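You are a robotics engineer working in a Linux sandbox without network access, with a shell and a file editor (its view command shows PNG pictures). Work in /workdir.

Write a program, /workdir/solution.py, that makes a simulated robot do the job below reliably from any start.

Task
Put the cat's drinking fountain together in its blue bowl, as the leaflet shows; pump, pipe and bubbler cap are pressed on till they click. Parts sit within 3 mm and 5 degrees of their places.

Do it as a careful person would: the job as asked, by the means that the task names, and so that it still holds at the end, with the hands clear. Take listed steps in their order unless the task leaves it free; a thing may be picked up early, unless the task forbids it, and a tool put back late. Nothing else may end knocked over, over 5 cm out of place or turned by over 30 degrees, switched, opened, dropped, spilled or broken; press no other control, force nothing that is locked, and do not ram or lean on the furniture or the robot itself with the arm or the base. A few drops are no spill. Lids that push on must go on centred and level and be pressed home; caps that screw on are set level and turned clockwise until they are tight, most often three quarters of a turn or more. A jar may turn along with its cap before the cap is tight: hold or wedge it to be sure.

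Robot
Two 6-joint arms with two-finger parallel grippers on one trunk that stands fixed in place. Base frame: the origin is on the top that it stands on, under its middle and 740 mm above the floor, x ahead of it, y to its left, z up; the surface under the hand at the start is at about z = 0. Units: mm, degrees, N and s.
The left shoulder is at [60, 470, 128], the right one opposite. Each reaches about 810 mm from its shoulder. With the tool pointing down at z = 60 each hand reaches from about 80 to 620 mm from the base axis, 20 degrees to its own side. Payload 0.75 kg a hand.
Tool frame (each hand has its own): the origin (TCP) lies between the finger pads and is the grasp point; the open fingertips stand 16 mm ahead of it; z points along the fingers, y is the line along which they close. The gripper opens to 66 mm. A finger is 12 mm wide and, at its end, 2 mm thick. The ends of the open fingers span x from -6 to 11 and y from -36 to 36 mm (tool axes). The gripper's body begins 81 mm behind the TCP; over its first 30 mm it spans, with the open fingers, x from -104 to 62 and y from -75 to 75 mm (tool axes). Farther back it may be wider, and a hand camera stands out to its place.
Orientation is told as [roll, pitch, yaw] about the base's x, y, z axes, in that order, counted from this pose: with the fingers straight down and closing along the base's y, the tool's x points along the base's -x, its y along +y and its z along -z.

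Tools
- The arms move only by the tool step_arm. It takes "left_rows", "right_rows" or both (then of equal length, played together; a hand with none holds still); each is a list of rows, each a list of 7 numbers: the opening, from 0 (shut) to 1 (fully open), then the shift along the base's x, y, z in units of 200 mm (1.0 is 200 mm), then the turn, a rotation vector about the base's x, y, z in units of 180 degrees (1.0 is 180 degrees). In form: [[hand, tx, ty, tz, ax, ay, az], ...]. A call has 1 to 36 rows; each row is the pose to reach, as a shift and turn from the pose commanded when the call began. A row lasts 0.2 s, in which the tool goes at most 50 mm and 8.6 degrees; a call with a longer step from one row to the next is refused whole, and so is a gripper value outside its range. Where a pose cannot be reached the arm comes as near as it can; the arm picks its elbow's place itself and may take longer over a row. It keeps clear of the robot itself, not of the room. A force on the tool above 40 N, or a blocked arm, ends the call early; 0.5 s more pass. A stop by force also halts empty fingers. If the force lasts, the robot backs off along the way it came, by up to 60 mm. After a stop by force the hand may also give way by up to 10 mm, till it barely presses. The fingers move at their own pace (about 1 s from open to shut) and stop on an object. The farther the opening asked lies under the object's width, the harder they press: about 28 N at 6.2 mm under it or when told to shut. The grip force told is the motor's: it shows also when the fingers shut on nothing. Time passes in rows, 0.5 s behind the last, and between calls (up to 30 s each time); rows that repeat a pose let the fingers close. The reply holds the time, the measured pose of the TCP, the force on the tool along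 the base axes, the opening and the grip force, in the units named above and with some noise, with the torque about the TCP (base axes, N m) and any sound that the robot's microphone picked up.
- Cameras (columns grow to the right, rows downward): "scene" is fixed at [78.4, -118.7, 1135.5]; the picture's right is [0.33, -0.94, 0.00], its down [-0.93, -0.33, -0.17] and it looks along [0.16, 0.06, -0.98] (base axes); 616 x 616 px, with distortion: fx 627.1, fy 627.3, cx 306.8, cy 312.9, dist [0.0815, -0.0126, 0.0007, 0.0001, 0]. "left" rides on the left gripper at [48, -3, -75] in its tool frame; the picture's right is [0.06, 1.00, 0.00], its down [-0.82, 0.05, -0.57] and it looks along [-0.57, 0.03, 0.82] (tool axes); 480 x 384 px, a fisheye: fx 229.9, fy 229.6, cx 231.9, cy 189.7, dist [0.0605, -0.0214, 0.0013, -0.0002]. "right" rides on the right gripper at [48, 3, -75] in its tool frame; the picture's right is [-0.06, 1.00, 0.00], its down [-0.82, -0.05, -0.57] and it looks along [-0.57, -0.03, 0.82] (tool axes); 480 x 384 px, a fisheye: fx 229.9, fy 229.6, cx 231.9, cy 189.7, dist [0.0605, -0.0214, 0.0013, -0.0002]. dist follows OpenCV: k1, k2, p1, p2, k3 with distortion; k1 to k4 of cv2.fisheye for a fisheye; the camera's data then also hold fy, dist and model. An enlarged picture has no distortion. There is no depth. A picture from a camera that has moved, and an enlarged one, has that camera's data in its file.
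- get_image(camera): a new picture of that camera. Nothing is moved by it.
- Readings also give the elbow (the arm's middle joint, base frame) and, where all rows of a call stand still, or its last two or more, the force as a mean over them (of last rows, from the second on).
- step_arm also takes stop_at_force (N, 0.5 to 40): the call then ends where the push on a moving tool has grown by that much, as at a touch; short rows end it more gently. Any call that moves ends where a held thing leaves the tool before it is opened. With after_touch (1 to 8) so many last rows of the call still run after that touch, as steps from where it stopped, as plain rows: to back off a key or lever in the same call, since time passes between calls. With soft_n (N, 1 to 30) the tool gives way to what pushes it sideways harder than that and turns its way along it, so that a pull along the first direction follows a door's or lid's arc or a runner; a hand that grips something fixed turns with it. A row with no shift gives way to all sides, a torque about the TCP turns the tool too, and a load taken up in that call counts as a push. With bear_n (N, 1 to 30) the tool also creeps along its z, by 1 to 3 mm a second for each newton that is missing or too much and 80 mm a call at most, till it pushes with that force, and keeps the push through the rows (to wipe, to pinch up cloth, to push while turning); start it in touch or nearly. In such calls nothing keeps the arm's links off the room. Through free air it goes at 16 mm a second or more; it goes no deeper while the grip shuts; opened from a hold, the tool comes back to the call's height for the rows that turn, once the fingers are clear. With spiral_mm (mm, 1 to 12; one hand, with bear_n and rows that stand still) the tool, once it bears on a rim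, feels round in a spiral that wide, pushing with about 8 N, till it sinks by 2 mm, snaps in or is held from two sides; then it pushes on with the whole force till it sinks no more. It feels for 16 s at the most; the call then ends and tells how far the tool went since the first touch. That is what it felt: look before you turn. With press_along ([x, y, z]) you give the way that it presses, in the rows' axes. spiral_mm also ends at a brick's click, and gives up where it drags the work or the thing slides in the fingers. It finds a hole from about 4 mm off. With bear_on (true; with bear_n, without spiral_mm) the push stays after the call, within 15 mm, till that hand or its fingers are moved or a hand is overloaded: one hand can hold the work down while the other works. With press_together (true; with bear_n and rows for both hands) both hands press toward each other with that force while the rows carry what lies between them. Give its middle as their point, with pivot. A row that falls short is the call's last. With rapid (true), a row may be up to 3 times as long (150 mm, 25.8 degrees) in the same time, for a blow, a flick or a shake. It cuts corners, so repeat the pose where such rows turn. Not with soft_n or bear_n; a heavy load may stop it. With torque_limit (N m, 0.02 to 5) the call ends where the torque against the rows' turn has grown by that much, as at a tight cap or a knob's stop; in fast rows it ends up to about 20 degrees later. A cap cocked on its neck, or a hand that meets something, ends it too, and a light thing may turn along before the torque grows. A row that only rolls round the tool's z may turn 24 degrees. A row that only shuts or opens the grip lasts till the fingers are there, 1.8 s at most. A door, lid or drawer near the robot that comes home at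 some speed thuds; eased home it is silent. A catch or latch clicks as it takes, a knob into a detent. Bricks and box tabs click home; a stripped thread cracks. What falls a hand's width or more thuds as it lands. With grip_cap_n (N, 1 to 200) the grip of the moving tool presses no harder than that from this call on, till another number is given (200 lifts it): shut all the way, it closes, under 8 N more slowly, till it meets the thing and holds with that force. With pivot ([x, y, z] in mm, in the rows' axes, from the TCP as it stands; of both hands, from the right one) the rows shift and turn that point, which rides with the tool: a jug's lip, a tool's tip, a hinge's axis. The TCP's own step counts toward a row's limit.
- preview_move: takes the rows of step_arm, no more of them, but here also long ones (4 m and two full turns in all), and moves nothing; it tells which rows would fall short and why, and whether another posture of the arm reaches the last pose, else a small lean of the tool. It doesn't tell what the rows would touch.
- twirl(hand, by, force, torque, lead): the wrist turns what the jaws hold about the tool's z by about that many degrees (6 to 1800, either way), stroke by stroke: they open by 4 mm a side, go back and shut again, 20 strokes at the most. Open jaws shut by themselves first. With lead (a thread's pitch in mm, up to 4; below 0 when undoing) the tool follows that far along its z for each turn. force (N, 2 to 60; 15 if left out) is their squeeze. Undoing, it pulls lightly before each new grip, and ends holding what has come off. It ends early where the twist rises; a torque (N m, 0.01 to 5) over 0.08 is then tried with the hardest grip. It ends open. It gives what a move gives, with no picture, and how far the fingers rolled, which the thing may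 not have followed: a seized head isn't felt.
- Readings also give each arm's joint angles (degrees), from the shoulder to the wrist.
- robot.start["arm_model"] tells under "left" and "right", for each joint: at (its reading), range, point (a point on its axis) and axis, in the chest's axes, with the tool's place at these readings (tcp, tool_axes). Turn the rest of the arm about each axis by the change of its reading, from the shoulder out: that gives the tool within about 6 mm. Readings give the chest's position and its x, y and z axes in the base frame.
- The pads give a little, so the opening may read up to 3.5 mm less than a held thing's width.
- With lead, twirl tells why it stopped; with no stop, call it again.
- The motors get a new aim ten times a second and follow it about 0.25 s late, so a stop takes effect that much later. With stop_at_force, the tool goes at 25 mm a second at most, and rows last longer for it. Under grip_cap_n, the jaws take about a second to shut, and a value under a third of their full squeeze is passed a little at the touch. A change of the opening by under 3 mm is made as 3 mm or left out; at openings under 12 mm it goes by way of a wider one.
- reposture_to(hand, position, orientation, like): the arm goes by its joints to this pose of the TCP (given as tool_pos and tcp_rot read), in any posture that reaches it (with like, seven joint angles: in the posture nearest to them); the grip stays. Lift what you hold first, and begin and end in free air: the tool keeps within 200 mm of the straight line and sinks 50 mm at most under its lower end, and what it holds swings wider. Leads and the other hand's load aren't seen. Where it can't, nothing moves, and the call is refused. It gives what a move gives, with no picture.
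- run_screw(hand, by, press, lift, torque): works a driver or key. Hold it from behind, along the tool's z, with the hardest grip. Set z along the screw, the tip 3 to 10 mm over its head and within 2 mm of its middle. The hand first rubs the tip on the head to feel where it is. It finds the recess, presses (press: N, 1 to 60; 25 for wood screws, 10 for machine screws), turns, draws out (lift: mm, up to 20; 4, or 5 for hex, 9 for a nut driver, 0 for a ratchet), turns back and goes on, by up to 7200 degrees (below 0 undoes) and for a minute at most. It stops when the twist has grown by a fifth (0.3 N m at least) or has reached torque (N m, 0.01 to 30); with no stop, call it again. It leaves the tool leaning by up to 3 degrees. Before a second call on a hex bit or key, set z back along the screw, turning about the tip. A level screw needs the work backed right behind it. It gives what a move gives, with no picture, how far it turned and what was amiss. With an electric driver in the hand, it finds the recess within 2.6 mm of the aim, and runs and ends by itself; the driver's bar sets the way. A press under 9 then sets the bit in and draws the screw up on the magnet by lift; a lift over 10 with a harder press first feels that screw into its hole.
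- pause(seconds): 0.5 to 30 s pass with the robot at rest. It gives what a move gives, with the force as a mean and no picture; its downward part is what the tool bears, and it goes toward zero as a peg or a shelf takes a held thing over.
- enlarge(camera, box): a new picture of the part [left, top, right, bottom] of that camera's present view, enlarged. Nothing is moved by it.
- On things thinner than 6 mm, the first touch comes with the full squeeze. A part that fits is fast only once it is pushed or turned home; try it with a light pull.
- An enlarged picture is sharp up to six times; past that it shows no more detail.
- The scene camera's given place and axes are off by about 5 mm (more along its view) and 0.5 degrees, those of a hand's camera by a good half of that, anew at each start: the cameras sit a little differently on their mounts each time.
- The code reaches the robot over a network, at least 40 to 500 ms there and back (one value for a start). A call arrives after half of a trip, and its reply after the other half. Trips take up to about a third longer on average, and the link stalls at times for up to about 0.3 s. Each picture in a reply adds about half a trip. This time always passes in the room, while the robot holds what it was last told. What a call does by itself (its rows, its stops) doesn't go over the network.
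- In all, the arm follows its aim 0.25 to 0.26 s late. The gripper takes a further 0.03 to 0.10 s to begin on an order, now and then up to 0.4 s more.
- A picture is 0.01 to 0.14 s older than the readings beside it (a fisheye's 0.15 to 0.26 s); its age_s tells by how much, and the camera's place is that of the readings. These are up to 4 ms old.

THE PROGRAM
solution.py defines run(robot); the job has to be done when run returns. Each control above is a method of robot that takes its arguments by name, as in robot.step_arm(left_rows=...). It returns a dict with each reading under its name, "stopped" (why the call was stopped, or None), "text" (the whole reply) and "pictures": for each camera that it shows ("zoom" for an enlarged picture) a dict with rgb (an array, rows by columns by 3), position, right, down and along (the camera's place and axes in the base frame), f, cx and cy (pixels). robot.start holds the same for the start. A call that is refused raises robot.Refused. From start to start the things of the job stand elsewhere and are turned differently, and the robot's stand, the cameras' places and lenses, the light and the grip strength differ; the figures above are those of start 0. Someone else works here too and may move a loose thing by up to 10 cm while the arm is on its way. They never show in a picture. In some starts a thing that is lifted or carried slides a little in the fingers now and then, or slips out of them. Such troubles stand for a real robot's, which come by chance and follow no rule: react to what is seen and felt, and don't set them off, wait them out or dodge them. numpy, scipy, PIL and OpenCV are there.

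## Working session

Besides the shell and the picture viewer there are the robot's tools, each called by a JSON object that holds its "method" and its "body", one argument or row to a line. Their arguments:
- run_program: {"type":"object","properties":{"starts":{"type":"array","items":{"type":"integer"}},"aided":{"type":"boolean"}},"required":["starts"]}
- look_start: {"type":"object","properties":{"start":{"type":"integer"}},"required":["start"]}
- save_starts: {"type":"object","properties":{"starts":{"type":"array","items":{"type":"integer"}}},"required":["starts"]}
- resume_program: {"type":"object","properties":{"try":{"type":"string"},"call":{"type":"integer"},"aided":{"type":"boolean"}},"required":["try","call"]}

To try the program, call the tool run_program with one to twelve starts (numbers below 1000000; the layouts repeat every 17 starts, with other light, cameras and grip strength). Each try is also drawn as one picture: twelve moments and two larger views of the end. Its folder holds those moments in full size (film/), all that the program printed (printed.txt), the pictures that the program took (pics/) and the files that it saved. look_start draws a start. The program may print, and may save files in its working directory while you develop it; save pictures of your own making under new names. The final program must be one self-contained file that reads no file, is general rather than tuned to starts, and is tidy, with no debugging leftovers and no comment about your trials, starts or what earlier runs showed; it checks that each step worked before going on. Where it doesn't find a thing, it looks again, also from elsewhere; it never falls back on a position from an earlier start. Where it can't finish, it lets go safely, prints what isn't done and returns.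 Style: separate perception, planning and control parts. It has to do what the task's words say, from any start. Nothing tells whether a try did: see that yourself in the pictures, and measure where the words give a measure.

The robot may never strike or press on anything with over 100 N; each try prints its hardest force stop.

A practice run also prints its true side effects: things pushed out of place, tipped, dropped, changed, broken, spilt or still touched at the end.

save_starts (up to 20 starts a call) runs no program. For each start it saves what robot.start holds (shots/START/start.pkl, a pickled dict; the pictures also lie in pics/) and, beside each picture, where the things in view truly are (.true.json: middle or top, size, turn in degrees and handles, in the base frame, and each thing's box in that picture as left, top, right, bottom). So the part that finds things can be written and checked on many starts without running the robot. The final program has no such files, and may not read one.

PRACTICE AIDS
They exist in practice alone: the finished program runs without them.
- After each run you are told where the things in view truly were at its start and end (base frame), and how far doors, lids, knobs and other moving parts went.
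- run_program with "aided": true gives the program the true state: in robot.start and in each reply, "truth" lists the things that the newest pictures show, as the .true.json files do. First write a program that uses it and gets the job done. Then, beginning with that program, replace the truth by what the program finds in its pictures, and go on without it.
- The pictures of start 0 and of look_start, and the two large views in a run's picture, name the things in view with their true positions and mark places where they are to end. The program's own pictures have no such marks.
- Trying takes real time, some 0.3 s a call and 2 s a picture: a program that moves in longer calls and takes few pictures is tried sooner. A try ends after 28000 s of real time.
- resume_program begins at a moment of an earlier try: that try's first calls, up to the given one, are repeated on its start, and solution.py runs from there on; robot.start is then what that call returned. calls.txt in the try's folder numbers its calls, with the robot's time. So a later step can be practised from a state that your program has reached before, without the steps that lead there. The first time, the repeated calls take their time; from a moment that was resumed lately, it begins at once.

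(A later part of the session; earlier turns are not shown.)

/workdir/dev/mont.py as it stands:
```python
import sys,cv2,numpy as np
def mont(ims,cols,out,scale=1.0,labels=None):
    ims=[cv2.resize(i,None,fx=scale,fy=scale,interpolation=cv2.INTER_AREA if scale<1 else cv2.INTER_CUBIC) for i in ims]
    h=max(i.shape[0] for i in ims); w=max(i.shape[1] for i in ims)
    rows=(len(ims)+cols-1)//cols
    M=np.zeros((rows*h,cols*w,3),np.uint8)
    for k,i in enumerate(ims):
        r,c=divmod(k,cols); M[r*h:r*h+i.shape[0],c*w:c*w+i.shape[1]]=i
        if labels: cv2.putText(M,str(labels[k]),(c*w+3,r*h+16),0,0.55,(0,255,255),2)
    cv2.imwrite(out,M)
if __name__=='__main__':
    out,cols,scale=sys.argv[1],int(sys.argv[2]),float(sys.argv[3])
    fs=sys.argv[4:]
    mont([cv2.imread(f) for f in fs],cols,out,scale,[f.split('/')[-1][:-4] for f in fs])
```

```bash
cd /workdir; cat src/c_edges.py src/d_hand.py src/e_world.py
```

```text
# ======================================================================================
# Perception: pictures, and fitting known edges to them.
# ======================================================================================

FISHEYE_RADIUS = 258


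class View:
    """A hand camera's picture, plain or enlarged, and the pose that is taken for its camera."""

    def __init__(self, picture):
        self.rgb = picture["rgb"].astype(np.float32)
        self.size = np.array(self.rgb.shape[1::-1])
        self.focal = np.array([picture["f"], picture.get("fy", picture["f"])])
        self.centre = np.array([picture["cx"], picture["cy"]])
        self.fisheye, self.dist = picture.get("model") == "fisheye", picture.get("dist")
        u, _, vt = np.linalg.svd(np.array([picture["right"], picture["down"], picture["along"]]).T)
        self.pose = pose(picture["position"], u @ vt)
        self.clear = np.ones(self.rgb.shape[:2], np.uint8)
        if self.fisheye:
            self.clear[:] = 0
            cv2.circle(self.clear, tuple(int(c) for c in self.centre), FISHEYE_RADIUS, 1, -1)

    def bent(self, angle):
        """How far from the centre, in focal lengths, a ray at this angle to the axis shows."""
        if self.fisheye:
            angle = np.minimum(angle, 1.6)
            return angle * np.polyval([*self.dist[::-1], 1], angle ** 2)
        return np.tan(np.minimum(angle, 1.35))

    def pixels(self, points):
        """Where points, given in the camera's frame, show in the picture."""
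        r = np.linalg.norm(points[..., :2], axis=-1, keepdims=True) + 1e-9
        return points[..., :2] / r * self.bent(np.arctan2(r, points[..., 2:])) * self.focal + self.centre

    def project(self, points):
        return self.pixels(apply(inverse(self.pose), points))

    def ground(self, pixels, height):
        """Where the pixels' rays meet a level plane."""
        flat = (pixels - self.centre) / self.focal
        angles = np.linspace(0, 1.35, 400)
        angle = np.interp(np.linalg.norm(flat, axis=-1, keepdims=True), self.bent(angles), angles)
        rays = np.concatenate([unit(flat) * np.sin(angle), np.cos(angle)], -1) @ self.pose[:3, :3].T
        return self.pose[:3, 3] + rays * (height - self.pose[2, 3]) / np.minimum(rays[..., 2:], -1e-3)

    def shows(self, pixels):
        u, v = np.moveaxis(np.round(pixels).astype(int), -1, 0)
        inside = (u > 1) & (v > 1) & (u < self.size[0] - 2) & (v < self.size[1] - 2)
        return inside & (self.clear[np.where(inside, v, 0), np.where(inside, u, 0)] > 0)

    def cover(self, points):
        """The mask of the convex outline round the points."""
        mask = np.zeros_like(self.clear)
        cv2.fillConvexPoly(mask, cv2.convexHull(self.project(points).round().astype(np.int32)), 1)
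        return mask > 0


def sample(image, pixels):
    """The image at the pixels, of any array shape, interpolated."""
    flat = pixels.reshape(-1, 2).astype(np.float32)
    grid = np.vstack([flat, np.zeros((-len(flat) % 1024, 2), np.float32)]).reshape(-1, 1024, 2)
    values = cv2.remap(image, grid, None, cv2.INTER_LINEAR, borderMode=cv2.BORDER_REPLICATE)
    return values.reshape(len(grid) * 1024, -1)[:len(flat)].reshape(*pixels.shape[:-1], -1)


class Model:
    """Bodies that move as one: (shape, pose in the model) pairs."""

    def __init__(self, bodies):
        self.bodies = list(bodies)

    def corners(self, place):
        """Points round the model's outside, when it stands at the place."""
        return np.vstack([apply(place @ body, circle(radius, height, 16))
                          for shape, body in self.bodies for radius, height in shape.start])

    def hides(self, points, eye):
        hidden = np.zeros(len(points), bool)
        for shape, place in self.bodies:
            back = inverse(place)
            hidden |= shape.hides(apply(back, points), apply(back, eye))
        return hidden

    def outline(self, eye, focal):
        """The edges that can be seen from the eye, about every four pixels."""
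        pieces = []
        for shape, place in self.bodies:
            local = apply(inverse(place), eye)
            points, tangents, weights = shape.outline(local, 4 * np.linalg.norm(local) / focal)
            pieces.append((apply(place, points), tangents @ place[:3, :3].T, weights))
        points, tangents, weights = (np.concatenate(part) for part in zip(*pieces))
        seen = ~self.hides(points + 0.02 * unit(eye - points), eye)
        return points[seen], tangents[seen], weights[seen]


class EdgeProbe:
    """The picture's edges across each edge point of a model at a given pose."""

    STEP = 0.5

    def __init__(self, view, model, place, reach, screens=()):
        to_camera = inverse(view.pose) @ place
        eye = inverse(to_camera)[:3, 3]
        points, tangents, weights = model.outline(eye, view.focal[0])
        keep = view.shows(view.pixels(apply(to_camera, points)))
        for screen, screen_place in screens:
            back = inverse(screen_place) @ place
            keep[keep] = ~screen.hides(apply(back, points[keep]), apply(back, eye))
        self.points, tangents, self.weights = points[keep], tangents[keep], weights[keep]
        self.count = len(self.points)
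        if self.count < 8:
            self.count = 0
            return

        def image_of(p):
            return view.pixels(apply(to_camera, p))

        self.pixels = image_of(self.points)
        along = unit(image_of(self.points + 0.05 * tangents) - self.pixels)
        self.normals = along[:, ::-1] * [1, -1]
        moves = [np.tile(axis, (self.count, 1)) for axis in np.eye(3)]
        moves += [np.radians(np.cross(axis, self.points)) for axis in np.eye(3)]
        self.slopes = np.stack([((image_of(self.points + 0.01 * move) - self.pixels) * self.normals).sum(1) * 100
                                for move in moves], 1)
        self.offsets = np.arange(-reach, reach + 0.1, self.STEP)
        line = self.pixels[:, None] + self.offsets[:, None] * self.normals[:, None]
        colour = np.mean([sample(view.rgb, line + side * along[:, None]) for side in (-1.6, 0, 1.6)], 0)
        change = np.linalg.norm(ndimage.gaussian_filter1d(colour, 1.3, axis=1, order=1), axis=2) / self.STEP
        change *= view.shows(line)
        left, middle, right = change[:, :-2], change[:, 1:-1], change[:, 2:]
        row, column = np.nonzero((middle > left) & (middle >= right) & (left > 0) & (right > 0))
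        a, b, c = left[row, column], middle[row, column], right[row, column]
        contrast = b / (ndimage.uniform_filter1d(colour.mean(2), 7, axis=1)[row, column + 1] + 25)
        self.peaks = np.zeros(change.shape)
        self.places = np.tile(self.offsets, (self.count, 1))
        self.peaks[row, column + 1] = contrast ** 2 / (contrast ** 2 + 0.07 ** 2)
        self.places[row, column + 1] += self.STEP * 0.5 * (a - c) / (a - 2 * b + c)

    def attraction(self, width):
        """For each offset of each point: how well its best edge suits, and where that edge lies."""
        best, target = np.zeros(self.peaks.shape), np.zeros(self.peaks.shape)
        span = int(np.ceil(2.5 * width / self.STEP))
        peaks, places = (np.pad(table, ((0, 0), (span, span))) for table in (self.peaks, self.places))
        for start in range(2 * span + 1):
            window = slice(start, start + len(self.offsets))
            suits = peaks[:, window] * np.exp(-0.5 * ((places[:, window] - self.offsets) / width) ** 2)
            better = suits > best
            best[better], target[better] = suits[better], places[:, window][better]
        return best, target

    def pull(self, tables, changes):
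        index = np.round((changes @ self.slopes.T - self.offsets[0]) / self.STEP).astype(int)
        inside = (index >= 0) & (index < len(self.offsets))
        rows, index = np.arange(self.count), np.where(inside, index, 0)
        return tables[0][rows, index] * inside * self.weights, tables[1][rows, index]


class Fit:
    """A model's fitted pose, the edges' information and pull there, and the share of edges found."""

    def __init__(self, place, information, pull, support, count):
        self.pose, self.information, self.pull = place, information, pull
        self.support, self.count = support, count


EDGE_NOISE = 1.5


def fit_model(views, model, guess, spread, screens=(), tries=120):
    """Fits the model's pose to the edges in the views.

    spread is the doubt in the guess: a 6 x 6 covariance or six deviations, in the model's axes.
    screens are (model, pose) pairs that may hide it. Many starting poses are tried at once.
    """
    spread = np.asarray(spread, float)
    covariance = np.diag(spread ** 2) if spread.ndim == 1 else spread
    covariance = covariance + 1e-6 * np.eye(6)
    prior = np.linalg.inv(covariance)
    scatter = np.random.default_rng(0).multivariate_normal(np.zeros(6), covariance, tries)
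    scatter[0] = 0
    place = guess
    for stage in range(3):
        probes = [EdgeProbe(view, model, place, 4, screens) for view in views]
        views_used = [view for view, probe in zip(views, probes) if probe.count]
        probes = [probe for probe in probes if probe.count]
        if not probes:
            return Fit(guess, np.zeros((6, 6)), np.zeros(6), 0.0, 0)
        changes, widths = np.zeros((1, 6)), (1.0, 0.7, 0.7)
        if stage < 2:
            changes = scatter
            doubt = max(np.percentile((scatter @ probe.slopes.T).std(0), 80) for probe in probes)
            if stage == 1:
                changes, doubt = scatter[:tries // 3] * min(1, 2.0 / (doubt + 1e-6)), min(doubt, 2.0)
            probes = [EdgeProbe(view, model, place, int(min(2.5 * doubt + 4, 60)), screens) for view in views_used]
            widths = np.geomspace(np.clip(doubt / 3, 1.0, 4.0), 0.8, 4)
        so_far = six_of(inverse(guess) @ place)
        for width in widths:
            tables = [probe.attraction(width) for probe in probes]
            for _ in range(4):
                information, push = np.zeros((len(changes), 6, 6)), np.zeros((len(changes), 6))
                score = np.zeros(len(changes))
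                for probe, table in zip(probes, tables):
                    weight, target = probe.pull(table, changes)
                    pairs = (probe.slopes[:, :, None] * probe.slopes[:, None, :]).reshape(-1, 36)
                    information += (weight @ pairs).reshape(-1, 6, 6) / EDGE_NOISE ** 2
                    push += (weight * target) @ probe.slopes / EDGE_NOISE ** 2
                    score += weight.sum(1)
                changes = np.linalg.solve(information + prior, (push - prior @ so_far)[..., None])[..., 0]
        total = changes + so_far
        best = np.argmax(score - 0.5 * ((total @ prior) * total).sum(1))
        place = place @ twist(changes[best])
    weight_sum = sum(probe.weights.sum() for probe in probes)
    return Fit(place, information[best], prior @ total[best], score[best] / weight_sum,
               sum(probe.count for probe in probes))


# ======================================================================================
# The robot's build: fingers, hand camera and the arm's kinematics.
# ======================================================================================

FULL_OPENING = 66.0
FINGERTIP = 16.0
UPPER_ARM_BEND = 11.225
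CAMERA_PLACE = np.array([48.0, 0.0, -75.0])
SIGHT_ANGLE = 14.0  # from the tool's axis to the middle of what the camera sees past the fingers


class Fingers:
    """The two fingers in the tool's frame, at a given opening."""

    EDGES = np.array([[(9.2, 0.8, 12.2), (16.1, 15.3, -21.9)],
                      [(1.1, -0.1, 16.2), (-3.1, 0.1, 15.0)],
                      [(-2.9, 0.15, 14.1), (-16.1, 3.8, -23.3)]])
    BLOCKS = ([(8.5, -0.3, 16.5), (8.5, 2, 16.5), (-3.5, -0.3, 16.5), (-3.5, 2, 16.5),
               (21, 6, -40), (21, 24, -40), (-32, 7.5, -58), (-32, 28, -58)],
              [(23, 6.5, -33), (23, 27, -33), (27, 7, -44), (27, 29, -44),
               (20, 7, -85), (20, 34, -85), (-32, 8, -60), (-32, 8, -85), (-32, 34, -85), (-32, 30, -58)])

    def __init__(self, gap):
        self.gap = gap

    def both(self, points):
        one = np.asarray(points, float) + [0, self.gap / 2, 0]
        return one, one * [1, -1, 1]

    def outline(self, eye, focal):
        points, tangents = [], []
        for a, b in np.concatenate(self.both(self.EDGES)):
            count = int(np.linalg.norm(b - a) * 0.7) + 4
            points.append(np.linspace(a, b, count))
            tangents.append(np.tile(unit(b - a), (count, 1)))
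        return np.vstack(points), np.vstack(tangents), np.ones(sum(map(len, points)))

    def blank(self, view, mount):
        """Marks the part of a hand camera's view that the gripper fills."""
        mask = np.zeros_like(view.clear)
        for block in self.BLOCKS:
            for corners in self.both(block):
                t = np.linspace(0, 1, 9)[:, None, None, None]
                points = apply(inverse(mount), (corners[:, None] * t + corners * (1 - t)).reshape(-1, 3))
                points = points[points[:, 2] > 0.35 * np.linalg.norm(points, axis=1)]
                cv2.fillConvexPoly(mask, cv2.convexHull(view.pixels(points).round().astype(np.int32)), 1)
        if view.fisheye:
            mask[-45:] = 1
        view.clear[cv2.dilate(mask, np.ones((5, 5), np.uint8)) > 0] = 0


class Linkage:
    """One arm's kinematics. Joint angles are counted alike for both arms."""

    def __init__(self, model, chest):
        points = np.array(model["point"]) + chest
        self.shoulder = points[1]
        self.upper, self.fore = np.linalg.norm(points[3] - points[1]), np.linalg.norm(points[5] - points[3])
        self.hand = np.linalg.norm(model["tcp"] + chest - points[5])
        sense = np.sign(model["axis"][0][2])
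        self.sense = np.array([sense, 1, 1, sense, 1, sense])
        self.limits = np.delete(np.array(model["range"], float), 2, 0)

    def frames(self, q):
        """The tool's pose, a point on each joint's axis, and the axes."""
        base = rot_z(q[0])
        elbow = self.shoulder + (base @ rot_y(q[1] + UPPER_ARM_BEND))[:, 2] * self.upper
        fore = base @ rot_y(q[1] + q[2])
        wrist = elbow + fore[:, 2] * self.fore
        rolled = fore @ rot_z(q[3])
        hand = rolled @ rot_y(q[4]) @ rot_z(q[5])
        return (pose(wrist + hand[:, 2] * self.hand, hand),
                np.array([self.shoulder, self.shoulder, elbow, wrist, wrist, wrist]),
                np.array([UP, base[:, 1], base[:, 1], fore[:, 2], rolled[:, 1], hand[:, 2]]))

    def forward(self, q):
        return self.frames(q)[0]

    def jacobian(self, q):
        """The tool's shift (mm) and turn (degrees) for a degree of each joint."""
        tool, points, axes = self.frames(q)
        return np.vstack([np.radians(np.cross(axes, tool[:3, 3] - points)).T, axes.T])

    def solve(self, tool):
        """The elbow-up joint angles for a pose of the tool, or None beyond the arm's length."""
        wrist = tool[:3, 3] - tool[:3, 2] * self.hand - self.shoulder
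        d = np.linalg.norm(wrist)
        if not 30 < d < self.upper + self.fore - 0.01:
            return None
        heading, slope = bearing(wrist), np.degrees(np.arctan2(np.hypot(wrist[0], wrist[1]), wrist[2]))
        inner = np.degrees(np.arccos((self.upper ** 2 + d * d - self.fore ** 2) / (2 * self.upper * d)))
        outer = np.degrees(np.arccos((self.fore ** 2 + d * d - self.upper ** 2) / (2 * self.fore * d)))
        m = (rot_z(heading) @ rot_y(slope + outer)).T @ tool[:3, :3]
        return np.array([heading, slope - inner - UPPER_ARM_BEND, inner + outer + UPPER_ARM_BEND,
                         bearing(m[:, 2]), angle_between(m[:, 2], UP), bearing([-m[2, 0], m[2, 1]])])

    def loads(self, q):
        """The arm's own weight on each joint, in the hand's weight times a metre."""
        tool, points, axes = self.frames(q)
        masses = ((points[2], 0.39, 2), (points[3], 0.26, 3), (tool[:3, 3] - 100 * tool[:3, 2], 1.0, 6))
        return sum(mass * (np.cross(UP, place - points) * axes).sum(1) * (np.arange(6) < joints)
                   for place, mass, joints in masses) / 1000


# ======================================================================================
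# Perception: where the things are, and how far the arms' readings are off.
# ======================================================================================

SIDES = ("left", "right")


def is_lying(place):
    return abs(place[2, 2]) < 0.5


class Thing:
    """A part, or an assembly of parts, at a pose in the base frame."""

    def __init__(self, kind, place, model=None):
        self.kind, self.pose = kind, place
        self.model = model or Model([(SHAPES[kind], pose())])

    @property
    def corners(self):
        return self.model.corners(self.pose)

    @property
    def has_pockets(self):
        shapes = [shape for shape, _ in self.model.bodies]
        return SHAPES["tray"] in shapes and SHAPES["dish"] not in shapes

    def play(self, shift, turn):
        """Deviations for the thing sliding and turning on the table, as far as a turn would show."""
        return np.array([shift, shift, 0, 0, 0, turn * (self.has_pockets or is_lying(self.pose))])


class World:
    """One Kalman filter over the things' poses and both arms' reading errors.

    An arm's errors are offsets and sag in its joints, offsets of its stand and of its hand,
    and a small remainder that belongs to the present posture alone.
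    """

    REMAINDER = np.array([0.4, 0.4, 0.5, 0.15, 0.15, 0.1])
    ARM_SPREAD = np.r_[REMAINDER, [1.5] * 6, [0.5, 0.5, 2.0, 2.0], [2.0, 2.0, 1.5, 0.3, 0.3], [1.0] * 3, [0.3] * 3]

    def __init__(self, links):
        self.links, self.things = links, []
        count = len(self.ARM_SPREAD)
        self.span = {side: slice(i * count, (i + 1) * count) for i, side in enumerate(SIDES)}
        self.errors = {side: np.zeros(count) for side in SIDES}
        self.covariance = np.diag(np.tile(self.ARM_SPREAD, 2) ** 2)
        self.leaflet = None

    def effects(self, side, q):
        """The shift and turn of the tool for a unit of each of the arm's errors."""
        link = self.links[side]
        tool, joints = link.forward(q), link.jacobian(q)
        return np.hstack([np.eye(6), joints, (joints * link.loads(q))[:, 1:5],
                          carried(tool[:3, 3] - link.shoulder)[:, :5], np.kron(np.eye(2), tool[:3, :3])])

    def tool(self, side, q):
        """Where the tool truly is at these joint readings."""
        return nudged(self.links[side].forward(q), self.effects(side, q) @ self.errors[side])

    def joints(self, side, tool):
        """The joint readings that truly bring the tool to a pose, or None."""
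        q = self.links[side].solve(tool)
        for _ in range(2):
            if q is not None:
                q = self.links[side].solve(nudged(tool, -self.effects(side, q) @ self.errors[side]))
        return q

    def moved(self, side, change):
        """Lets go of the remainder as the posture changes."""
        keep = np.exp(-np.abs(change).max() / 25)
        index = np.arange(6) + self.span[side].start
        self.errors[side][:6] *= keep
        self.covariance[index] *= keep
        self.covariance[:, index] *= keep
        self.covariance[index, index] += (1 - keep ** 2) * self.REMAINDER ** 2

    def index(self, thing):
        return np.arange(6) + 2 * len(self.ARM_SPREAD) + 6 * self.things.index(thing)

    def add(self, thing, spread, holder=None):
        """Takes in a thing; if its pose is reckoned from a holding arm, it shares that arm's errors."""
        rows = np.zeros((6, len(self.covariance)))
        if holder:
            lever = thing.pose[:3, 3] - holder.tool[:3, 3]
            rows[:, self.span[holder.side]] = carried(lever) @ self.effects(holder.side, holder.q)
        link = self.covariance @ rows.T
        self.covariance = np.block([[self.covariance, link], [link.T, rows @ link + np.diag(np.square(spread))]])
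        self.things.append(thing)

    def remove(self, thing):
        index = self.index(thing)
        self.covariance = np.delete(np.delete(self.covariance, index, 0), index, 1)
        self.things.remove(thing)

    def doubt(self, thing, spread):
        """Allows for the thing having moved by about this much."""
        index = self.index(thing)
        self.covariance[index, index] += np.square(spread)

    def sensitivity(self, view, thing):
        """How the thing's pose, as seen in a hand's view and in its own axes, hangs on the state."""
        rows = np.zeros((6, len(self.covariance)))
        rows[:, self.index(thing)] = np.eye(6)
        lever = thing.pose[:3, 3] - view.tool[:3, 3]
        rows[:, self.span[view.side]] = -carried(lever) @ self.effects(view.side, view.q)
        return np.kron(np.eye(2), thing.pose[:3, :3].T) @ rows

    def expected_spread(self, view, thing):
        rows = self.sensitivity(view, thing)
        return rows @ self.covariance @ rows.T + fit_bias(view, thing.model, thing.pose)

    def update(self, view, thing, fit, gate=30.0):
        """Takes in a fit of the thing to the view, unless it is too unlikely."""
        rows = self.sensitivity(view, thing)
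        spread = self.expected_spread(view, thing)
        damping = np.linalg.inv(np.eye(6) + fit.information @ spread)
        push = damping @ (fit.information @ six_of(inverse(thing.pose) @ fit.pose) + fit.pull)
        if push @ spread @ push > gate:
            return False
        link = self.covariance @ rows.T
        change = link @ push
        self.covariance -= link @ damping @ fit.information @ link.T
        self.covariance = (self.covariance + self.covariance.T) / 2
        for side in SIDES:
            self.errors[side] += change[self.span[side]]
        for other in self.things:
            other.pose = nudged(other.pose, change[self.index(other)])
        self.place_view(view)
        return True

    def add_sighted(self, thing, view):
        """Takes in a thing that rests on the table, of which the view tells the direction alone."""
        self.add(thing, thing.play(60, 7) + [0, 0, 0.3, 0.2, 0.2, 0.01])
        ray = unit(apply(inverse(thing.pose), view.pose[:3, 3]))
        across = block_diag((np.eye(3) - np.outer(ray, ray)) / 3.0 ** 2, np.zeros((3, 3)))
        self.update(view, thing, Fit(thing.pose, across, np.zeros(6), 1.0, 0))

    def place_view(self, view):
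        """Gives a hand camera's view the pose that suits the present estimate."""
        view.tool = self.tool(view.side, view.q)
        view.pose = view.tool @ view.mount


def fit_bias(view, model, place):
    """The covariance of what a fit gets wrong however many edges it finds: above all, the range."""
    ray = apply(inverse(place), view.pose[:3, 3])
    distance, radius = np.linalg.norm(ray), max(shape.radius for shape, _ in model.bodies)
    blur = 0.1 + 0.25 * distance / view.focal[0]
    return block_diag(np.outer(ray, ray) * (blur / radius) ** 2 + np.eye(3) * blur ** 2,
                      np.eye(3) * np.degrees(blur / radius) ** 2)
```

```bash
cd /workdir; cat src/f_find.py src/l_scout.py
```

```text
# ======================================================================================
# Perception: finding the leaflet and the loose parts on the table.
# ======================================================================================

TABLE = ((-20.0, -620.0), (730.0, 620.0))
LEAFLET_WIDTH, LEAFLET_HEIGHT, LEAFLET_DEPTH, LEAFLET_LEAN = 420.0, 265.0, 193.0, 27.0
TRUNK = (((0, 0), 52, 45), ((0, 0), 38, 100), ((-20, 0), 42, 700))
ARM_STAND = ((105, 22), (70, 170))

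# Blueness, greenness and lightness beside the table's wood, and how much each may vary.
COLOURS = {"bowl": ((0.85, 0.05, -0.4), (0.15, 0.05, 0.3)), "pump": ((0.47, -0.03, -0.75), (0.07, 0.05, 0.2)),
           "sleeve": ((0.95, -0.04, -0.5), (0.14, 0.04, 0.25)), "pipe": ((0.45, -0.04, 0.05), (0.06, 0.03, 0.22)),
           "tray": ((0.41, -0.03, 0.3), (0.06, 0.03, 0.22)), "pod": ((0.55, 0.18, -0.5), (0.08, 0.045, 0.25)),
           "dish": ((0.48, -0.03, 0.05), (0.06, 0.03, 0.3)), "ring": ((-0.45, -0.07, -0.35), (0.15, 0.05, 0.3)),
           "cup": ((0.67, 0.01, -0.3), (0.12, 0.05, 0.28)), "cap": ((0.41, -0.03, 0.35), (0.06, 0.03, 0.22))}


def fixed_columns(world):
    """The trunk and the arms' stands, as (centre, radius, height)."""
    return [*TRUNK, *((link.shoulder[:2], *size) for link in world.links.values() for size in ARM_STAND)]


def sheet_points(across, up):
    """Points of the leaflet's leaning sheet; its origin is the middle of its front edge."""
    across, up = np.broadcast_arrays(np.asarray(across, float), np.asarray(up, float))
    return np.stack([up * np.tan(np.radians(LEAFLET_LEAN)), across, up], -1).reshape(-1, 3)


def grown(mask, pixels):
    return cv2.dilate(mask.astype(np.uint8), cv2.getStructuringElement(cv2.MORPH_ELLIPSE, (2 * pixels + 1,) * 2)) > 0


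class Overview:
    """A wide view of the table, with its colours told apart from the wood."""

    def __init__(self, view):
        self.view = view
        ground = view.ground(np.indices(view.size[::-1])[::-1].transpose(1, 2, 0), 0)[..., :2]
        self.table = (view.clear > 0) & (ground > TABLE[0]).all(2) & (ground < TABLE[1]).all(2)
        colour = np.log(cv2.GaussianBlur(view.rgb, (0, 0), 0.7) + 10)
        blue = colour[..., 2] - colour[..., 0]
        colour -= np.median(colour[self.table & (blue <= np.percentile(blue[self.table], 40))], 0)
        self.tints = colour @ np.array([[-1, -0.5, 1 / 3], [0, 1, 1 / 3], [1, -0.5, 1 / 3]])
        self.not_wood = np.abs(self.tints[..., 0] - 0.03) > 0.25

    def at(self, image, points):
        """The image's values where the points show, and 0 where they don't."""
        pixels = self.view.project(points)
        shown = self.view.shows(pixels)
        u, v = np.moveaxis(pixels.round().astype(int), -1, 0) * shown
        return image[v, u] * shown

    def open_table(self, world, things):
        """The mask of the table where neither the robot, the leaflet nor one of these things hides it."""
        hidden = np.zeros_like(self.table)
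        for centre, radius, height in fixed_columns(world):
            hidden |= self.view.cover(np.vstack([circle(radius, z, 24, centre) for z in (0, min(height, 170))]))
        for thing in things:
            hidden |= self.view.cover(thing.corners)
        if world.leaflet is not None:
            sheet = sheet_points(np.linspace(-0.5, 0.5, 12)[:, None] * LEAFLET_WIDTH, np.linspace(0, LEAFLET_HEIGHT, 8))
            foot = sheet * [LEAFLET_DEPTH / sheet[:, 0].max(), 1, 0]
            hidden |= grown(self.view.cover(apply(world.leaflet, np.vstack([sheet, foot]))), 2)
        return self.table & ~grown(hidden, 2)

    def blobs(self, free):
        """Masks of the patches that are not wood, the largest first."""
        patches = ndimage.binary_opening(ndimage.binary_closing(self.not_wood & free) & free, np.ones((2, 2)))
        labels, _ = ndimage.label(ndimage.binary_fill_holes(patches) & free)
        sizes = np.bincount(labels.ravel())[1:]
        return [labels == index + 1 for index in np.argsort(-sizes) if sizes[index] >= 60]

    def mismatch(self, blob, kind):
        """How far the blob's colour is from that of a kind of part, in squared deviations."""
        blue, green, light = self.tints[blob & self.not_wood].T
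        mean, spread = COLOURS[kind]
        return (((np.array([np.median(blue), np.percentile(green, 85), np.median(light)]) - mean) / spread) ** 2).sum()

    def overlay(self, blob, free, model, stance):
        """Slides a part's silhouette over the blob: its best pose, and how well the two then overlap."""
        middle = model.corners(stance).mean(0)
        place = shifted(stance, self.view.ground(np.argwhere(blob).mean(0)[::-1], middle[2]) - middle)
        votes = np.where(blob, 1.0, -1.0 * free).astype(np.float32)
        for _ in range(2):
            outline = self.view.cover(model.corners(place))
            if not outline.any():
                return place, 0.0
            window = ndimage.find_objects(outline.astype(int))[0]
            reach = int(np.sqrt(outline.sum()) / 2) + 2
            around = np.pad(votes, reach)[tuple(slice(part.start, part.stop + 2 * reach) for part in window)]
            scores = cv2.matchTemplate(around, outline[window].astype(np.float32), cv2.TM_CCORR)
            middle = model.corners(place).mean(0)
            pixel = self.view.project(middle) + cv2.minMaxLoc(scores)[3] - reach
            place = shifted(place, self.view.ground(pixel, middle[2]) - middle)
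        corners = model.corners(place)
        outline = self.view.cover(corners)
        in_sight = min((outline & free).sum() / max(outline.sum(), 1), self.at(self.view.clear, corners).mean() + 0.15)
        return place, (outline & blob).sum() / (outline & free | blob).sum() * min(1, in_sight / 0.7)

    def guesses(self, blob, free, fountain):
        """The things, each at a pose, that the blob may be by its colour and outline."""
        spots = self.view.ground(np.argwhere(blob)[:, ::-1], 10)[:, :2]
        heading = bearing(np.linalg.eigh(np.cov(spots.T))[1][:, 1])
        filled = len(fountain.bodies) > 1
        options = [Thing("bowl", pose(), fountain)] if filled else []
        options += [Thing(kind, stance) for kind in COLOURS for stance in stances(kind, heading)
                    if self.mismatch(blob, kind) < 14 and not (filled and kind == "bowl")]
        things = []
        for option in options:
            place, overlap = self.overlay(blob, free, option.model, option.pose)
            if overlap > 0.55:
                spins = range(0, 360 if option.kind == "bowl" else 120, 20) if option.has_pockets else [0]
                things += [Thing(option.kind, spun(place, spin), option.model) for spin in spins]
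        return things


def lying(kind, heading):
    """The pose of a part that lies on its side, with its axis toward the heading."""
    shape = SHAPES[kind]
    slopes = np.arange(80, 100, 0.1)
    drops = np.array([(shape.start @ [np.sin(slope), -np.cos(slope)]).max() for slope in np.radians(slopes)])
    best = np.argmin(drops + np.cos(np.radians(slopes)) * shape.height / 2)
    return pose(UP * drops[best], rot_z(heading) @ rot_y(slopes[best]))


def stances(kind, heading):
    """The poses in which a part may rest on the table, when its outline is longest toward the heading."""
    if kind == "pipe":
        return [lying(kind, heading), lying(kind, heading + 180)]
    return [pose()]


def find_leaflet(overviews):
    """The leaflet's pose that best parts white paper from wood along its front and sides, or None."""
    half = LEAFLET_WIDTH / 2
    along, rising = np.linspace(-half + 8, half - 8, 15), np.linspace(8, 110, 6)
    sides = np.array([[-1], [1]])
    maps = [(overview, np.where(overview.not_wood, np.clip(overview.tints[..., 2] * 2 + 1.2, -1, 1), -1.0),
             np.where(overview.not_wood, -1.0, 1.0)) for overview in overviews]
    best, steps = np.array([480.0, 0.0, 0.0]), np.array([20.0, 20.0, 6.0])
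    for counts, margin in (((12, 20, 7), 18), ((3, 3, 3), 9), ((3, 3, 3), 5), ((3, 3, 3), 4)):
        inside = np.vstack([sheet_points(along, margin), sheet_points(sides * (half - margin), rising)])
        outside = np.vstack([sheet_points(along, 0) - [margin, 0, 0], sheet_points(sides * (half + margin), rising)])
        options = best + steps * np.array(list(product(*(range(-count, count + 1) for count in counts))))
        turns = Rotation.from_euler("z", options[:, 2:], degrees=True).as_matrix()
        scores = np.zeros((len(options), len(inside)))
        for overview, paper, wood in maps:
            on, off = (overview.at(image, points @ turns.transpose(0, 2, 1) + options[:, None] * [1, 1, 0])
                       for image, points in ((paper, inside), (wood, outside)))
            scores += np.where(on * off == 0, 0, np.minimum(on, off) + 0.5 * (on + off)) / 2
        scores = np.clip(scores, -2, 2).mean(1)
        best, steps = options[scores.argmax()], steps / 2.5
    return pose(best * [1, 1, 0], rot_z(best[2])) if scores.max() > 0.4 else None


# ======================================================================================
# Looking about: using the hands' cameras to keep the world up to date.
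# ======================================================================================

# Places of the left hand over the table (x, y, heading, lean); the right hand's are their mirror images.
LOOKOUTS = (((330, 170, -10, -8), (170, 200, 10, -10), (450, 400, 0, 0)),
            ((230, 130, -65, -8), (400, 240, -55, 0), (400, 260, 45, 0), (290, 400, -20, -15)))
LOOKOUT_HEIGHT = 310.0
FOUND, RECOGNISED = 0.38, 0.5  # shares of a thing's edges that must show: if expected there, and if not


class Scout:
    """Finds the things, and checks on them from close by."""

    def __init__(self, world, arms, kinds):
        self.world, self.arms, self.needed = world, arms, Counter(kinds)
        self.fountain = Thing("bowl", pose())
        self.oriented = set()

    def missing(self):
        loads = [arm.load for arm in self.arms.values() if arm.load]
        return self.needed - Counter(thing.kind for thing in self.world.things + loads)

    def other(self, arm):
        return next(other for other in self.arms.values() if other is not arm)

    def fit(self, view, thing, tries=200):
        """The thing's edges fitted to a view, near where it is expected."""
        screens = [(other.model, other.pose) for other in self.world.things if other is not thing]
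        screens += [(arm.load.model, arm.tool @ arm.load.pose) for arm in self.arms.values()
                    if arm.load and arm.load.model is not thing.model]
        fit = fit_model([view], thing.model, thing.pose, self.world.expected_spread(view, thing), screens, tries)
        snap(view, [(thing.model, fit.pose)], screens)  # dev
        trace("fit", thing.kind, "%.2f" % fit.support, fit.count, difference(fit.pose, thing.pose), fit.pose[:3, 3])  # dev
        return fit

    def observe(self, view, thing):
        """Corrects the world by a view of a known thing, and tells whether the thing was there."""
        fit = self.fit(view, thing)
        return fit.support > FOUND and self.world.update(view, thing, fit)

    def observe_again(self, view, thing):
        """Like observe, for a thing that may have been pushed since it was last seen."""
        for shift, turn in ((1.5, 2), (8, 8)):
            self.world.doubt(thing, thing.play(shift, turn))
            fit = self.fit(view, thing)
            if fit.support > (FOUND if shift < 5 else RECOGNISED) and self.world.update(view, thing, fit):
                return True
        return False

    def check_load(self, arm, view):
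        """Measures how the held part sits in the fingers."""
        load = arm.load
        fits = [fit_model([view], load.model, view.tool @ load.pose, np.array([1, 1, 1, 2, 2, 2]) * doubt, tries=150)
                for doubt in (0.8, 4)]
        fit = fits[1] if fits[1].support > max(fits[0].support + 0.08, FOUND) else fits[0]
        snap(view, [(load.model, fit.pose)])  # dev
        trace("load", load.kind, "%.2f %.2f" % (fits[0].support, fits[1].support), fit.count, difference(fit.pose, view.tool @ load.pose), arm.gap)  # dev
        if fit.support < 0.28 and HOLDS[load.kind].soft:
            arm.drop_load()
        if fit.support > 0.28:
            load.pose = inverse(view.tool) @ fit.pose

    def watch_load(self, view, arm):
        """Corrects the holding arm's errors by the other hand's view of its load."""
        thing = Thing(arm.load.kind, arm.tool @ arm.load.pose, arm.load.model)
        self.world.add(thing, [0.3, 0.3, 0.3, 0.4, 0.4, 1.0], holder=arm)
        self.observe(view, thing)
        self.world.remove(thing)

    def identify(self, arm, guesses):
        """Takes a closer look at a blob. Returns the view, the best guess and its fit."""
        view = arm.look(np.vstack([thing.corners for thing in guesses]))
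        fits = []
        for thing in guesses:
            self.world.add_sighted(thing, view)
            fits.append(self.fit(view, thing, tries=150))
            self.world.remove(thing)
        return (view, *max(zip(guesses, fits), key=lambda pair: pair[1].support))

    def discover(self, arm, overview, wanted, known):
        """Looks through the overview's blobs for wanted kinds of things; yields view, thing and fit for each."""
        tried = set()
        while True:
            free = overview.open_table(self.world, known)
            blob = next((blob for blob in overview.blobs(free) if blob.tobytes() not in tried), None)
            if blob is None:
                return
            tried.add(blob.tobytes())
            guesses = overview.guesses(blob, free, self.fountain.model)
            if any(thing.kind in wanted() for thing in guesses):
                view, thing, fit = self.identify(arm, guesses)
                if fit.support > RECOGNISED and thing.kind in wanted():
                    yield view, thing, fit

    def take_in(self, view, thing, fit):
        if thing.kind == "bowl":
            if self.fountain in self.world.things:
                return self.world.update(view, self.fountain, fit)
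            self.fountain.pose, thing = thing.pose, self.fountain
        self.world.add_sighted(thing, view)
        taken = self.world.update(view, thing, fit)
        trace("FOUND", thing.kind, taken, thing.pose[:3, 3])  # dev
        if not taken:
            self.world.remove(thing)
        return taken

    def examine(self, arm, overviews):
        """Brings the world in line with what the hand sees from where it is."""
        overview = Overview(arm.look())
        if arm not in self.oriented:
            if not any(self.take_in(*found) for found in self.discover(arm, overview, lambda: ["bowl"], [])):
                return
            self.oriented.add(arm)
        self.world.place_view(overview.view)
        for thing in list(self.world.things):
            in_sight = overview.at(overview.view.clear, thing.corners).mean()
            if in_sight > 0.7 and not self.observe(overview.view, thing) and in_sight == 1:
                if overview.not_wood[overview.view.cover(thing.corners)].mean() < 0.3:
                    self.world.remove(thing)
        if overviews is not None:
            overviews.append(overview)
            for earlier in overviews:
                self.world.place_view(earlier.view)
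            self.world.leaflet = find_leaflet(overviews)
            trace("leaflet", None if self.world.leaflet is None else six_of(self.world.leaflet))  # dev
        for found in self.discover(arm, overview, self.missing, self.world.things):
            self.take_in(*found)
            self.world.place_view(overview.view)

    def lookouts(self, spot):
        """Arms with free hands, and poses for them: first over the spot, if there is one, then all about."""
        arms = [arm for arm in self.arms.values() if not arm.load]
        if spot is not None:
            arms.sort(key=lambda arm: np.linalg.norm(arm.link.shoulder - spot))
            for slant, arm in product((8, 30), arms):
                yield arm, viewpoint(self.world, arm.side, spot * [1, 1, 0], 340, slant)
        for group, arm in product(LOOKOUTS * 2, arms):
            sign = np.sign(arm.link.shoulder[1])
            for x, y, heading, lean in group:
                yield arm, pose([x, y * sign, LOOKOUT_HEIGHT], tool_rotation(heading * sign, lean))

    def search(self, kind=None, spot=None):
        """Looks about till a part of the kind is known; with no kind, till the leaflet and all parts are."""
        overviews = None if kind else []
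        for arm, tool in self.lookouts(spot):
            if tool is None:
                continue
            self.other(arm).park()
            arm.travel(tool)
            self.examine(arm, overviews)
            if kind in {thing.kind for thing in self.world.things} or not (kind or self.missing() or len(overviews) < 5):
                return
```

```bash
cd /workdir; cat src/h_plan.py; cat dev/aid.py dev/sol_dev.py dev/lib.py dev/tr.sh; head -20 runs/012_start41/calls.txt; ls runs/012_start41
```

```text
# ======================================================================================
# Planning: room for the arm, grasps and routes.
# ======================================================================================

def block_points(corners, spacing):
    """Points on the faces of a block, from its 2 x 2 x 2 corners."""
    corners = np.array(corners, float).reshape(2, 2, 2, 3)
    lengths = [np.linalg.norm(np.diff(corners, axis=axis), axis=3).max() for axis in range(3)]
    steps = np.array(list(product(*(np.linspace(0, 1, int(length / spacing) + 2) for length in lengths))))
    steps = steps[(steps % 1 == 0).any(1)]
    return np.einsum("ni,nj,nk,ijkc->nc", *(np.stack([1 - t, t], 1) for t in steps.T), corners)


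def finger_points(lower, upper, spacing):
    """Points on a piece of finger between two (x range, y range, z) sections."""
    return block_points([(x, y, z) for xs, ys, z in (lower, upper) for x in xs for y in ys], spacing)


class Hull:
    """Points on the gripper, in the tool's frame, each with the room that it must be given."""

    FINGER = np.vstack([finger_points(((-3.5, 8.5), (0, 2), 16), ((-10, 12), (2, 8), -2), 3.5),
                        finger_points(((-10, 12), (2, 8), -2), ((-25, 24), (6, 25), -40), 8),
                        finger_points(((-25, 27), (6, 29), -40), ((-33, 27), (7, 38), -81), 14)])
    BODY = np.vstack([block_points(list(product(*ranges)), 16) for ranges in (
        ((-38, 38), (-75, 75), (-115, -81)),
        ((36, 62), (-16, 16), (-95, -64)),
        ((-104, -38), (-25, 25), (-115, -81)),
        ((-130, -50), (-25, 25), (-160, -115)))])

    def __init__(self, gap, load=None, caution=1.0):
        self.points = np.vstack([*Fingers(gap).both(self.FINGER), self.BODY])
        self.room = caution * np.interp(-self.points[:, 2], [-16, 0, 40, 81], [0.5, 2, 5, 9])
        if load is not None:
            rims = np.vstack([circle(radius, height, int(8 + radius / 2)) for radius, height in SHAPES[load.kind].start])
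            self.points = np.vstack([self.points, apply(load.pose, rims)])
            self.room = np.r_[self.room, np.zeros(len(rims))]


WALL_Y = 680.0


def column_distance(points, centre, radius, height):
    return np.maximum(np.hypot(points[:, 0] - centre[0], points[:, 1] - centre[1]) - radius, points[:, 2] - height)


def leaflet_distance(points, place):
    """Distance to the wedge that the leaflet fills; its origin is the middle of its front edge."""
    x, y, z = apply(inverse(place), points).T
    lean = np.radians(LEAFLET_LEAN)
    beyond = np.stack([z * np.sin(lean) - x * np.cos(lean), np.abs(y) - LEAFLET_WIDTH / 2,
                       z - LEAFLET_HEIGHT, x - LEAFLET_DEPTH])
    return np.where(beyond.max(0) > 0, np.linalg.norm(np.maximum(beyond, 0), axis=0), beyond.max(0))


class Space:
    """Tells how much room an arm has in a posture."""

    AMPLE = 30.0

    def __init__(self, world, side, ignore=None):
        self.world, self.side, self.link = world, side, world.links[side]
        self.bodies = [(shape, thing.pose @ place) for thing in world.things if thing is not ignore
                       for shape, place in thing.model.bodies]
        self.columns = fixed_columns(world)

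    def clearance(self, points, room, skim):
        above = np.where(skim & (points[:, 2] > room), np.inf, points[:, 2])
        distance = np.minimum(above, WALL_Y - points[:, 1])
        for column in self.columns:
            distance = np.minimum(distance, column_distance(points, *column))
        if self.world.leaflet is not None:
            distance = np.minimum(distance, leaflet_distance(points, self.world.leaflet) - 8)
        least = min(self.AMPLE, (distance - room).min())
        for shape, place in self.bodies:
            local = apply(inverse(place), points)
            near = column_distance(local, (0, 0), shape.radius, shape.height) - room < least
            if near.any():
                least = min(least, (shape.distance(local[near]) - room[near]).min())
        return least

    def room(self, q, hull, skim=False):
        """The least room to spare; with skim, the table counts only where it would be touched."""
        tool, joints, _ = self.link.frames(q)
        spine = np.vstack([np.linspace(joints[2], joints[3], 8), apply(tool, np.outer([-165, -135], UP))])
        return self.clearance(np.vstack([apply(tool, hull.points), spine]),
                              np.r_[hull.room, [48.0] * len(spine)], skim)

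    def strain(self, q):
        """A cost for a stretched arm, a straight wrist and joints near their stops; inf beyond them."""
        if q is None:
            return np.inf
        margins = np.minimum(q - self.link.limits[:, 0], self.link.limits[:, 1] - q)
        margins = np.r_[margins, (q[2] - UPPER_ARM_BEND - 10) / 2, q[4] - 12]
        return np.inf if margins.min() < 4 else (np.maximum(0, 1 - margins / 22) ** 2).sum() * 6

    def cost(self, tool, hull, heights):
        """What speaks against taking the tool straight through these heights over a pose."""
        postures = [self.link.solve(shifted(tool, UP * height)) for height in heights]
        strain = max(self.strain(q) for q in postures)
        if strain == np.inf or np.abs(postures[-1] - postures[0]).max() > 90:
            return np.inf
        least = np.inf
        for q in postures:
            least = min(least, self.room(q, hull, skim=True))
            if least < 0:
                return np.inf
        return strain + 3 * max(0, 1 - least / 8) ** 2

    def route(self, start, goal, hull):
        """Postures that lead from start to goal with room to spare, or with the most that is found."""
        def raised(q, height):
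            higher = self.link.solve(shifted(self.link.forward(q), UP * height))
            near = self.strain(higher) < np.inf and np.abs(higher - q).max() < 90
            return higher if near else q - [0, height / 8, 0, 0, 0, 0]

        def folded(q):
            return np.array([q[0], min(q[1], -20), 85, q[3] / 2, np.clip(q[4], 30, 100), q[5]])

        routes = [[start, goal]]
        for height in (50, 110, 180, 260):
            first, last = raised(start, height), raised(goal, height)
            routes += [[start, first, goal], [start, last, goal], [start, first, last, goal]]
        routes.append([start, raised(start, 60), folded(start), folded(goal), raised(goal, 60), goal])
        ends = self.room(start, hull), self.room(goal, hull)
        best, best_lack = None, np.inf
        for route in routes:
            path = spaced(route, self.link, 20, 8)
            steps = np.arange(len(path))
            needed = np.minimum(np.minimum(ends[0] + 3 * steps, ends[1] + 3 * steps[::-1]) - 1, 22)
            lack = -np.inf
            for q, need in zip(path, needed):
                lack = max(lack, need - self.room(q, hull))
                if lack >= best_lack:
                    break
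            if lack < best_lack:
                best, best_lack = route, lack
            if best_lack <= 0:
                break
        return best


def spaced(route, link, shift, turn):
    """Postures along a route, so close that the tool's steps keep within the shift and the turn."""
    path = [route[0]]
    for a, b in zip(route, route[1:]):
        speeds = np.abs([link.jacobian(q) @ (b - a) for q in np.linspace(a, b, 5)])
        count = max(np.linalg.norm(speeds[:, :3], axis=1).max() / shift,
                    np.linalg.norm(speeds[:, 3:], axis=1).max() / turn)
        path += list(np.linspace(a, b, int(count) + 2)[1:])
    return path


class Hold:
    """How a part is taken: the fingertips' height on it, its width there, and how far a soft one is pinched."""

    def __init__(self, height, width, pinch=None):
        self.height, self.width, self.soft = height, width, pinch is not None
        self.shut = width - pinch if self.soft else 0.0
        self.opening, self.release = min(FULL_OPENING, width + 16), min(FULL_OPENING, width + 8)


HOLDS = {"pump": Hold(16, 44), "sleeve": Hold(11, 59, 2.2), "pipe": Hold(72, 18), "tray": Hold(12, 30),
         "pod": Hold(8.5, 40), "dish": Hold(7, 32), "ring": Hold(2.8, 32, 1.2), "cup": Hold(11.5, 58),
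         "cap": Hold(7, 32)}
HOVER = 55.0


class Grasp:
    """A part, an arm, the tool's pose in the part's frame, and the part's poses where it is taken and left."""

    def __init__(self, thing, side, grip, source, target, cost):
        self.thing, self.side, self.grip = thing, side, grip
        self.source, self.target, self.cost = source, target, cost


def grip_pose(kind, angle, lying):
    """The tool in the part's frame, at an angle to the part's axis, pinching it across that axis."""
    lean = np.radians(abs(abs(angle) - 90 * lying))
    depth = min(7.0, (7.0 - 6 * np.sin(lean)) / np.cos(lean)) if lying else 2.0
    height = HOLDS[kind].height + (0 if lying else depth * np.cos(lean) + 6 * np.sin(lean))
    return pose(UP * height, tool_rotation(0, angle)) @ pose([-2.5, 0, depth - FINGERTIP])


def spins_for(place):
    """The turns of a part about its own axis that leave a grip's closing line level."""
    if is_lying(place):
        return bearing(place[2, :2]) + np.array([0, 180])
    return np.arange(0, 360, 15)


def best_pose(space, places, grip, hull, heights):
    """Of the part's possible poses, with all their spins, the one that suits the grip best."""
    options = []
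    for place in places:
        for spin in spins_for(place):
            part = spun(place, spin)
            q = space.link.solve(part @ grip)
            if space.strain(q) < np.inf:
                options.append((space.strain(q) + (q[3] / 90) ** 2 + 0.3 * (q[5] / 120) ** 2, part))
    best = (np.inf, None)
    for awkward, part in sorted(options, key=lambda option: option[0]):
        if awkward >= best[0]:
            break
        q = space.link.solve(part @ grip)
        cost = space.cost(part @ grip, hull, heights) - space.strain(q) + awkward
        if cost < best[0]:
            best = (cost, part)
    return best


def grip_angles(source, target):
    """Angles between the tool and the part's axis, each with its cost, that may suit both poses."""
    if is_lying(source) and not is_lying(target):
        return [(-63, 0), (-55, 0.3), (-70, 0.8), (-47, 1.5), (-75, 2)]
    middles = (90, -90) if is_lying(source) else (0,)
    return [(middle + lean, (lean / 18) ** 2) for lean in (0, 6, -6, 12, -12, 18, -18, 24, -24, 30, -30, 36)
            for middle in middles]


def plan_grasp(world, thing, targets, rise, ignore=None):
    """The best way to bring a part to one of the targets, which it enters from the rise above."""
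    wide, narrow = Hull(HOLDS[thing.kind].opening), Hull(HOLDS[thing.kind].release)
    best = None
    for (angle, cost), side in product(grip_angles(thing.pose, targets[0]), SIDES):
        if best and cost >= best.cost:
            break
        space, grip = Space(world, side, ignore or thing), grip_pose(thing.kind, angle, is_lying(thing.pose))
        taking, source = best_pose(space, [thing.pose], grip, wide, (0, 20, HOVER))
        if best and cost + taking >= best.cost or source is None:
            continue
        leaving, target = best_pose(space, targets, grip, narrow, (0, rise / 2, rise + 25))
        if target is not None and (best is None or cost + taking + leaving < best.cost):
            best = Grasp(thing, side, grip, source, target, cost + taking + leaving)
    return best


def resting_places(world, thing):
    """Poses for a part on free patches of the table, the nearest first; a lying part points to a shoulder."""
    spots = np.array([thing.pose[:3, 3], *product(range(200, 480, 45), range(-360, 361, 45), [0])]) * [1, 1, 0]
    space = Space(world, SIDES[0], thing)
    for spot in sorted(spots, key=lambda spot: np.linalg.norm(spot[:2] - thing.pose[:2, 3])):
        shoulder = min((link.shoulder for link in world.links.values()), key=lambda at: np.linalg.norm(at - spot))
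        stance = lying(thing.kind, bearing(shoulder - spot)) if thing.kind == "pipe" else pose()
        place = shifted(stance, spot - thing.model.corners(stance).mean(0) * [1, 1, 0])
        if space.clearance(thing.model.corners(place) + UP, 0.0, skim=True) > 28:
            yield place


def plan_detour(world, thing, targets, rise):
    """A way to lay a part down elsewhere, so that it can then be brought to one of the targets."""
    for place in islice(resting_places(world, thing), 25):
        onward = plan_grasp(world, Thing(thing.kind, place), targets, rise, ignore=thing)
        grasp = onward and onward.cost < 4 and plan_grasp(world, thing, [place], 20)
        if grasp:
            return grasp
    return None


def viewpoint(world, side, point, distance, slant):
    """A pose of the tool with room round it, from which its camera sees the point at about that slant."""
    space, hull = Space(world, side), Hull(FULL_OPENING)
    best = (np.inf, None)
    for turn, lean, farther in product((0, 25, -25, 50, -50, 80, -80), (0, -9, 9, -18, 18), (0, 70)):
        cost = (turn / 60) ** 2 + (lean / 10) ** 2 + farther / 25
        if cost < best[0]:
            rotation = tool_rotation(bearing(point - space.link.shoulder) + turn, slant + lean - SIGHT_ANGLE)
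            tool = pose(point, rotation) @ pose(-CAMERA_PLACE - rot_y(-SIGHT_ANGLE)[:, 2] * (distance + farther))
            q = space.link.solve(tool)
            cost += space.strain(q)
            if cost < best[0] and space.room(q, hull) > 20:
                best = (cost, tool)
    return best[1]
from lib import *
import os, builtins
import lib
_out=open('trace.txt','w'); _n=[0]; _robot=[None]
def trace(*a):
    print(*[np.round(x,1) if isinstance(x,np.ndarray) else x for x in a],file=_out); _out.flush()
def snap(view,items,screens=()):
    os.makedirs('snap',exist_ok=True); _n[0]+=1
    im=draw(view,items,1,screens=screens); cv2.putText(im,str(_n[0]),(4,20),0,0.7,(0,0,255),2); cv2.imwrite(f'snap/{_n[0]:03d}.jpg',im,[1,92]); print('   #%d'%_n[0],file=_out,end=' ')
def extra(r):
    return [l for l in r['text'].split('\n') if not l.startswith(('left_','right_','chest','time_s','left joints','right joints'))]
def truth(arm,kind):
    T=arm.reply.get('truth') or []
    if not T: return
    trace('   truth',[(short(t),t['centre'],t['tilt'],t['foot_top_z']) for t in T if short(t) in (kind,'bowl')])
lib.trace,lib.snap,lib.extra,lib.truth=trace,snap,extra,truth
import sys; sys.path.insert(0,'/workdir/dev')
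from aid import *
import traceback
def run(robot):
    try: Job(Log(robot)).run()
    except Exception: print(traceback.format_exc()[-900:])
import glob as _g
for _f in sorted(_g.glob('/workdir/src/[a-z]_*.py')): exec(compile(open(_f).read(),_f,'exec'))
import pickle, json, sys
from mont import mont
from base import read_log, Log, plots
np.set_printoptions(linewidth=200,suppress=True,precision=2)
def draw(view,items,scale=2,crop=None,screens=()):
    im=cv2.resize(np.clip(view.rgb[...,::-1]*min(3,230/np.percentile(view.rgb,99)),0,255).astype(np.uint8),None,fx=scale,fy=scale,interpolation=cv2.INTER_CUBIC)
    pts=[]
    for k,(model,place) in enumerate(items):
        pr=EdgeProbe(view,model,place,3,[it for j,it in enumerate(items) if j!=k and isinstance(it[0],Model)]+list(screens))
        if not pr.count: continue
        b,t=pr.attraction(0.7); b=b[:,len(pr.offsets)//2]; pts.append(pr.pixels)
        for (u,v),w in zip(pr.pixels,b):
            cv2.circle(im,(int(((u+.5)*scale-.5)*16),int(((v+.5)*scale-.5)*16)),14,(0,255,0) if w>0.35 else (0,0,255),-1,cv2.LINE_AA,4)
    if crop and pts:
        p=np.vstack(pts); c=(p.min(0)+p.max(0))/2*scale; h=np.ptp(p,axis=0).max()*scale*0.55+8
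        im=cv2.resize(cv2.getRectSubPix(im,(int(2*h),int(2*h)),tuple(map(float,c))),(crop,crop),interpolation=cv2.INTER_AREA)
    return im
def short(t): return t['name'].split()[-1]
def true_pose(t):
    n=short(t); c=np.array(t['centre'],float)
    if n=='pipe':
        R=rot_z(t['yaw'])@rot_y(t['tilt']); return pose([c[0],c[1],10.4]-R[:,2]*45,R)
    return pose([c[0],c[1],0],rot_z(t['yaw']))
def read_pose(r,s): return pose(r[s+'_tool_pos'],Rotation.from_euler('xyz',r[s+'_tcp_rot'],degrees=True).as_matrix()@TOOL_DOWN)
def truth_all(i):
    o={}
    for c in('scene','left','right'):
        for t in json.load(open(f'/workdir/shots/{i}/pics/000_{c}.true.json'))['things']:
            if short(t) in SHAPES or short(t)=='leaflet': o[(short(t),tuple(t['centre']))]=dict(t,yaw=t['yaw']+30*(short(t)=='tray'))
    return list(o.values())
def trace(*a): pass
def snap(*a): pass
def truth(*a): pass
def extra(*a): pass
#!/bin/bash
# usage: tr.sh run from-pattern count
f=$(ls -d /workdir/runs/$1*)/trace.txt
sed -e 's/\[ */[/g; s/  */ /g; s/\. / /g; s/\.\]/]/g' $f | awk -v p="$2" -v n="${3:-30}" '$0~p && !s {s=1} s&&c<n {print; c++}' | cut -c1-${4:-170}
1 3.3 s step_arm
2 7.2 s step_arm
3 10.2 s step_arm
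4 10.3 s get_image
5 10.7 s enlarge
6 11.6 s enlarge
7 14.4 s enlarge
8 15.9 s enlarge
9 16.3 s enlarge
10 16.8 s enlarge
11 18.9 s step_arm
12 19.0 s get_image
13 19.8 s enlarge
14 20.1 s enlarge
15 23.8 s step_arm
16 23.9 s get_image
17 26.9 s step_arm
18 30.0 s step_arm
19 30.1 s get_image
20 30.4 s enlarge
calls.txt
film
film.png
log.pkl
pics
printed.txt
snap
solution.py
trace.txt
```

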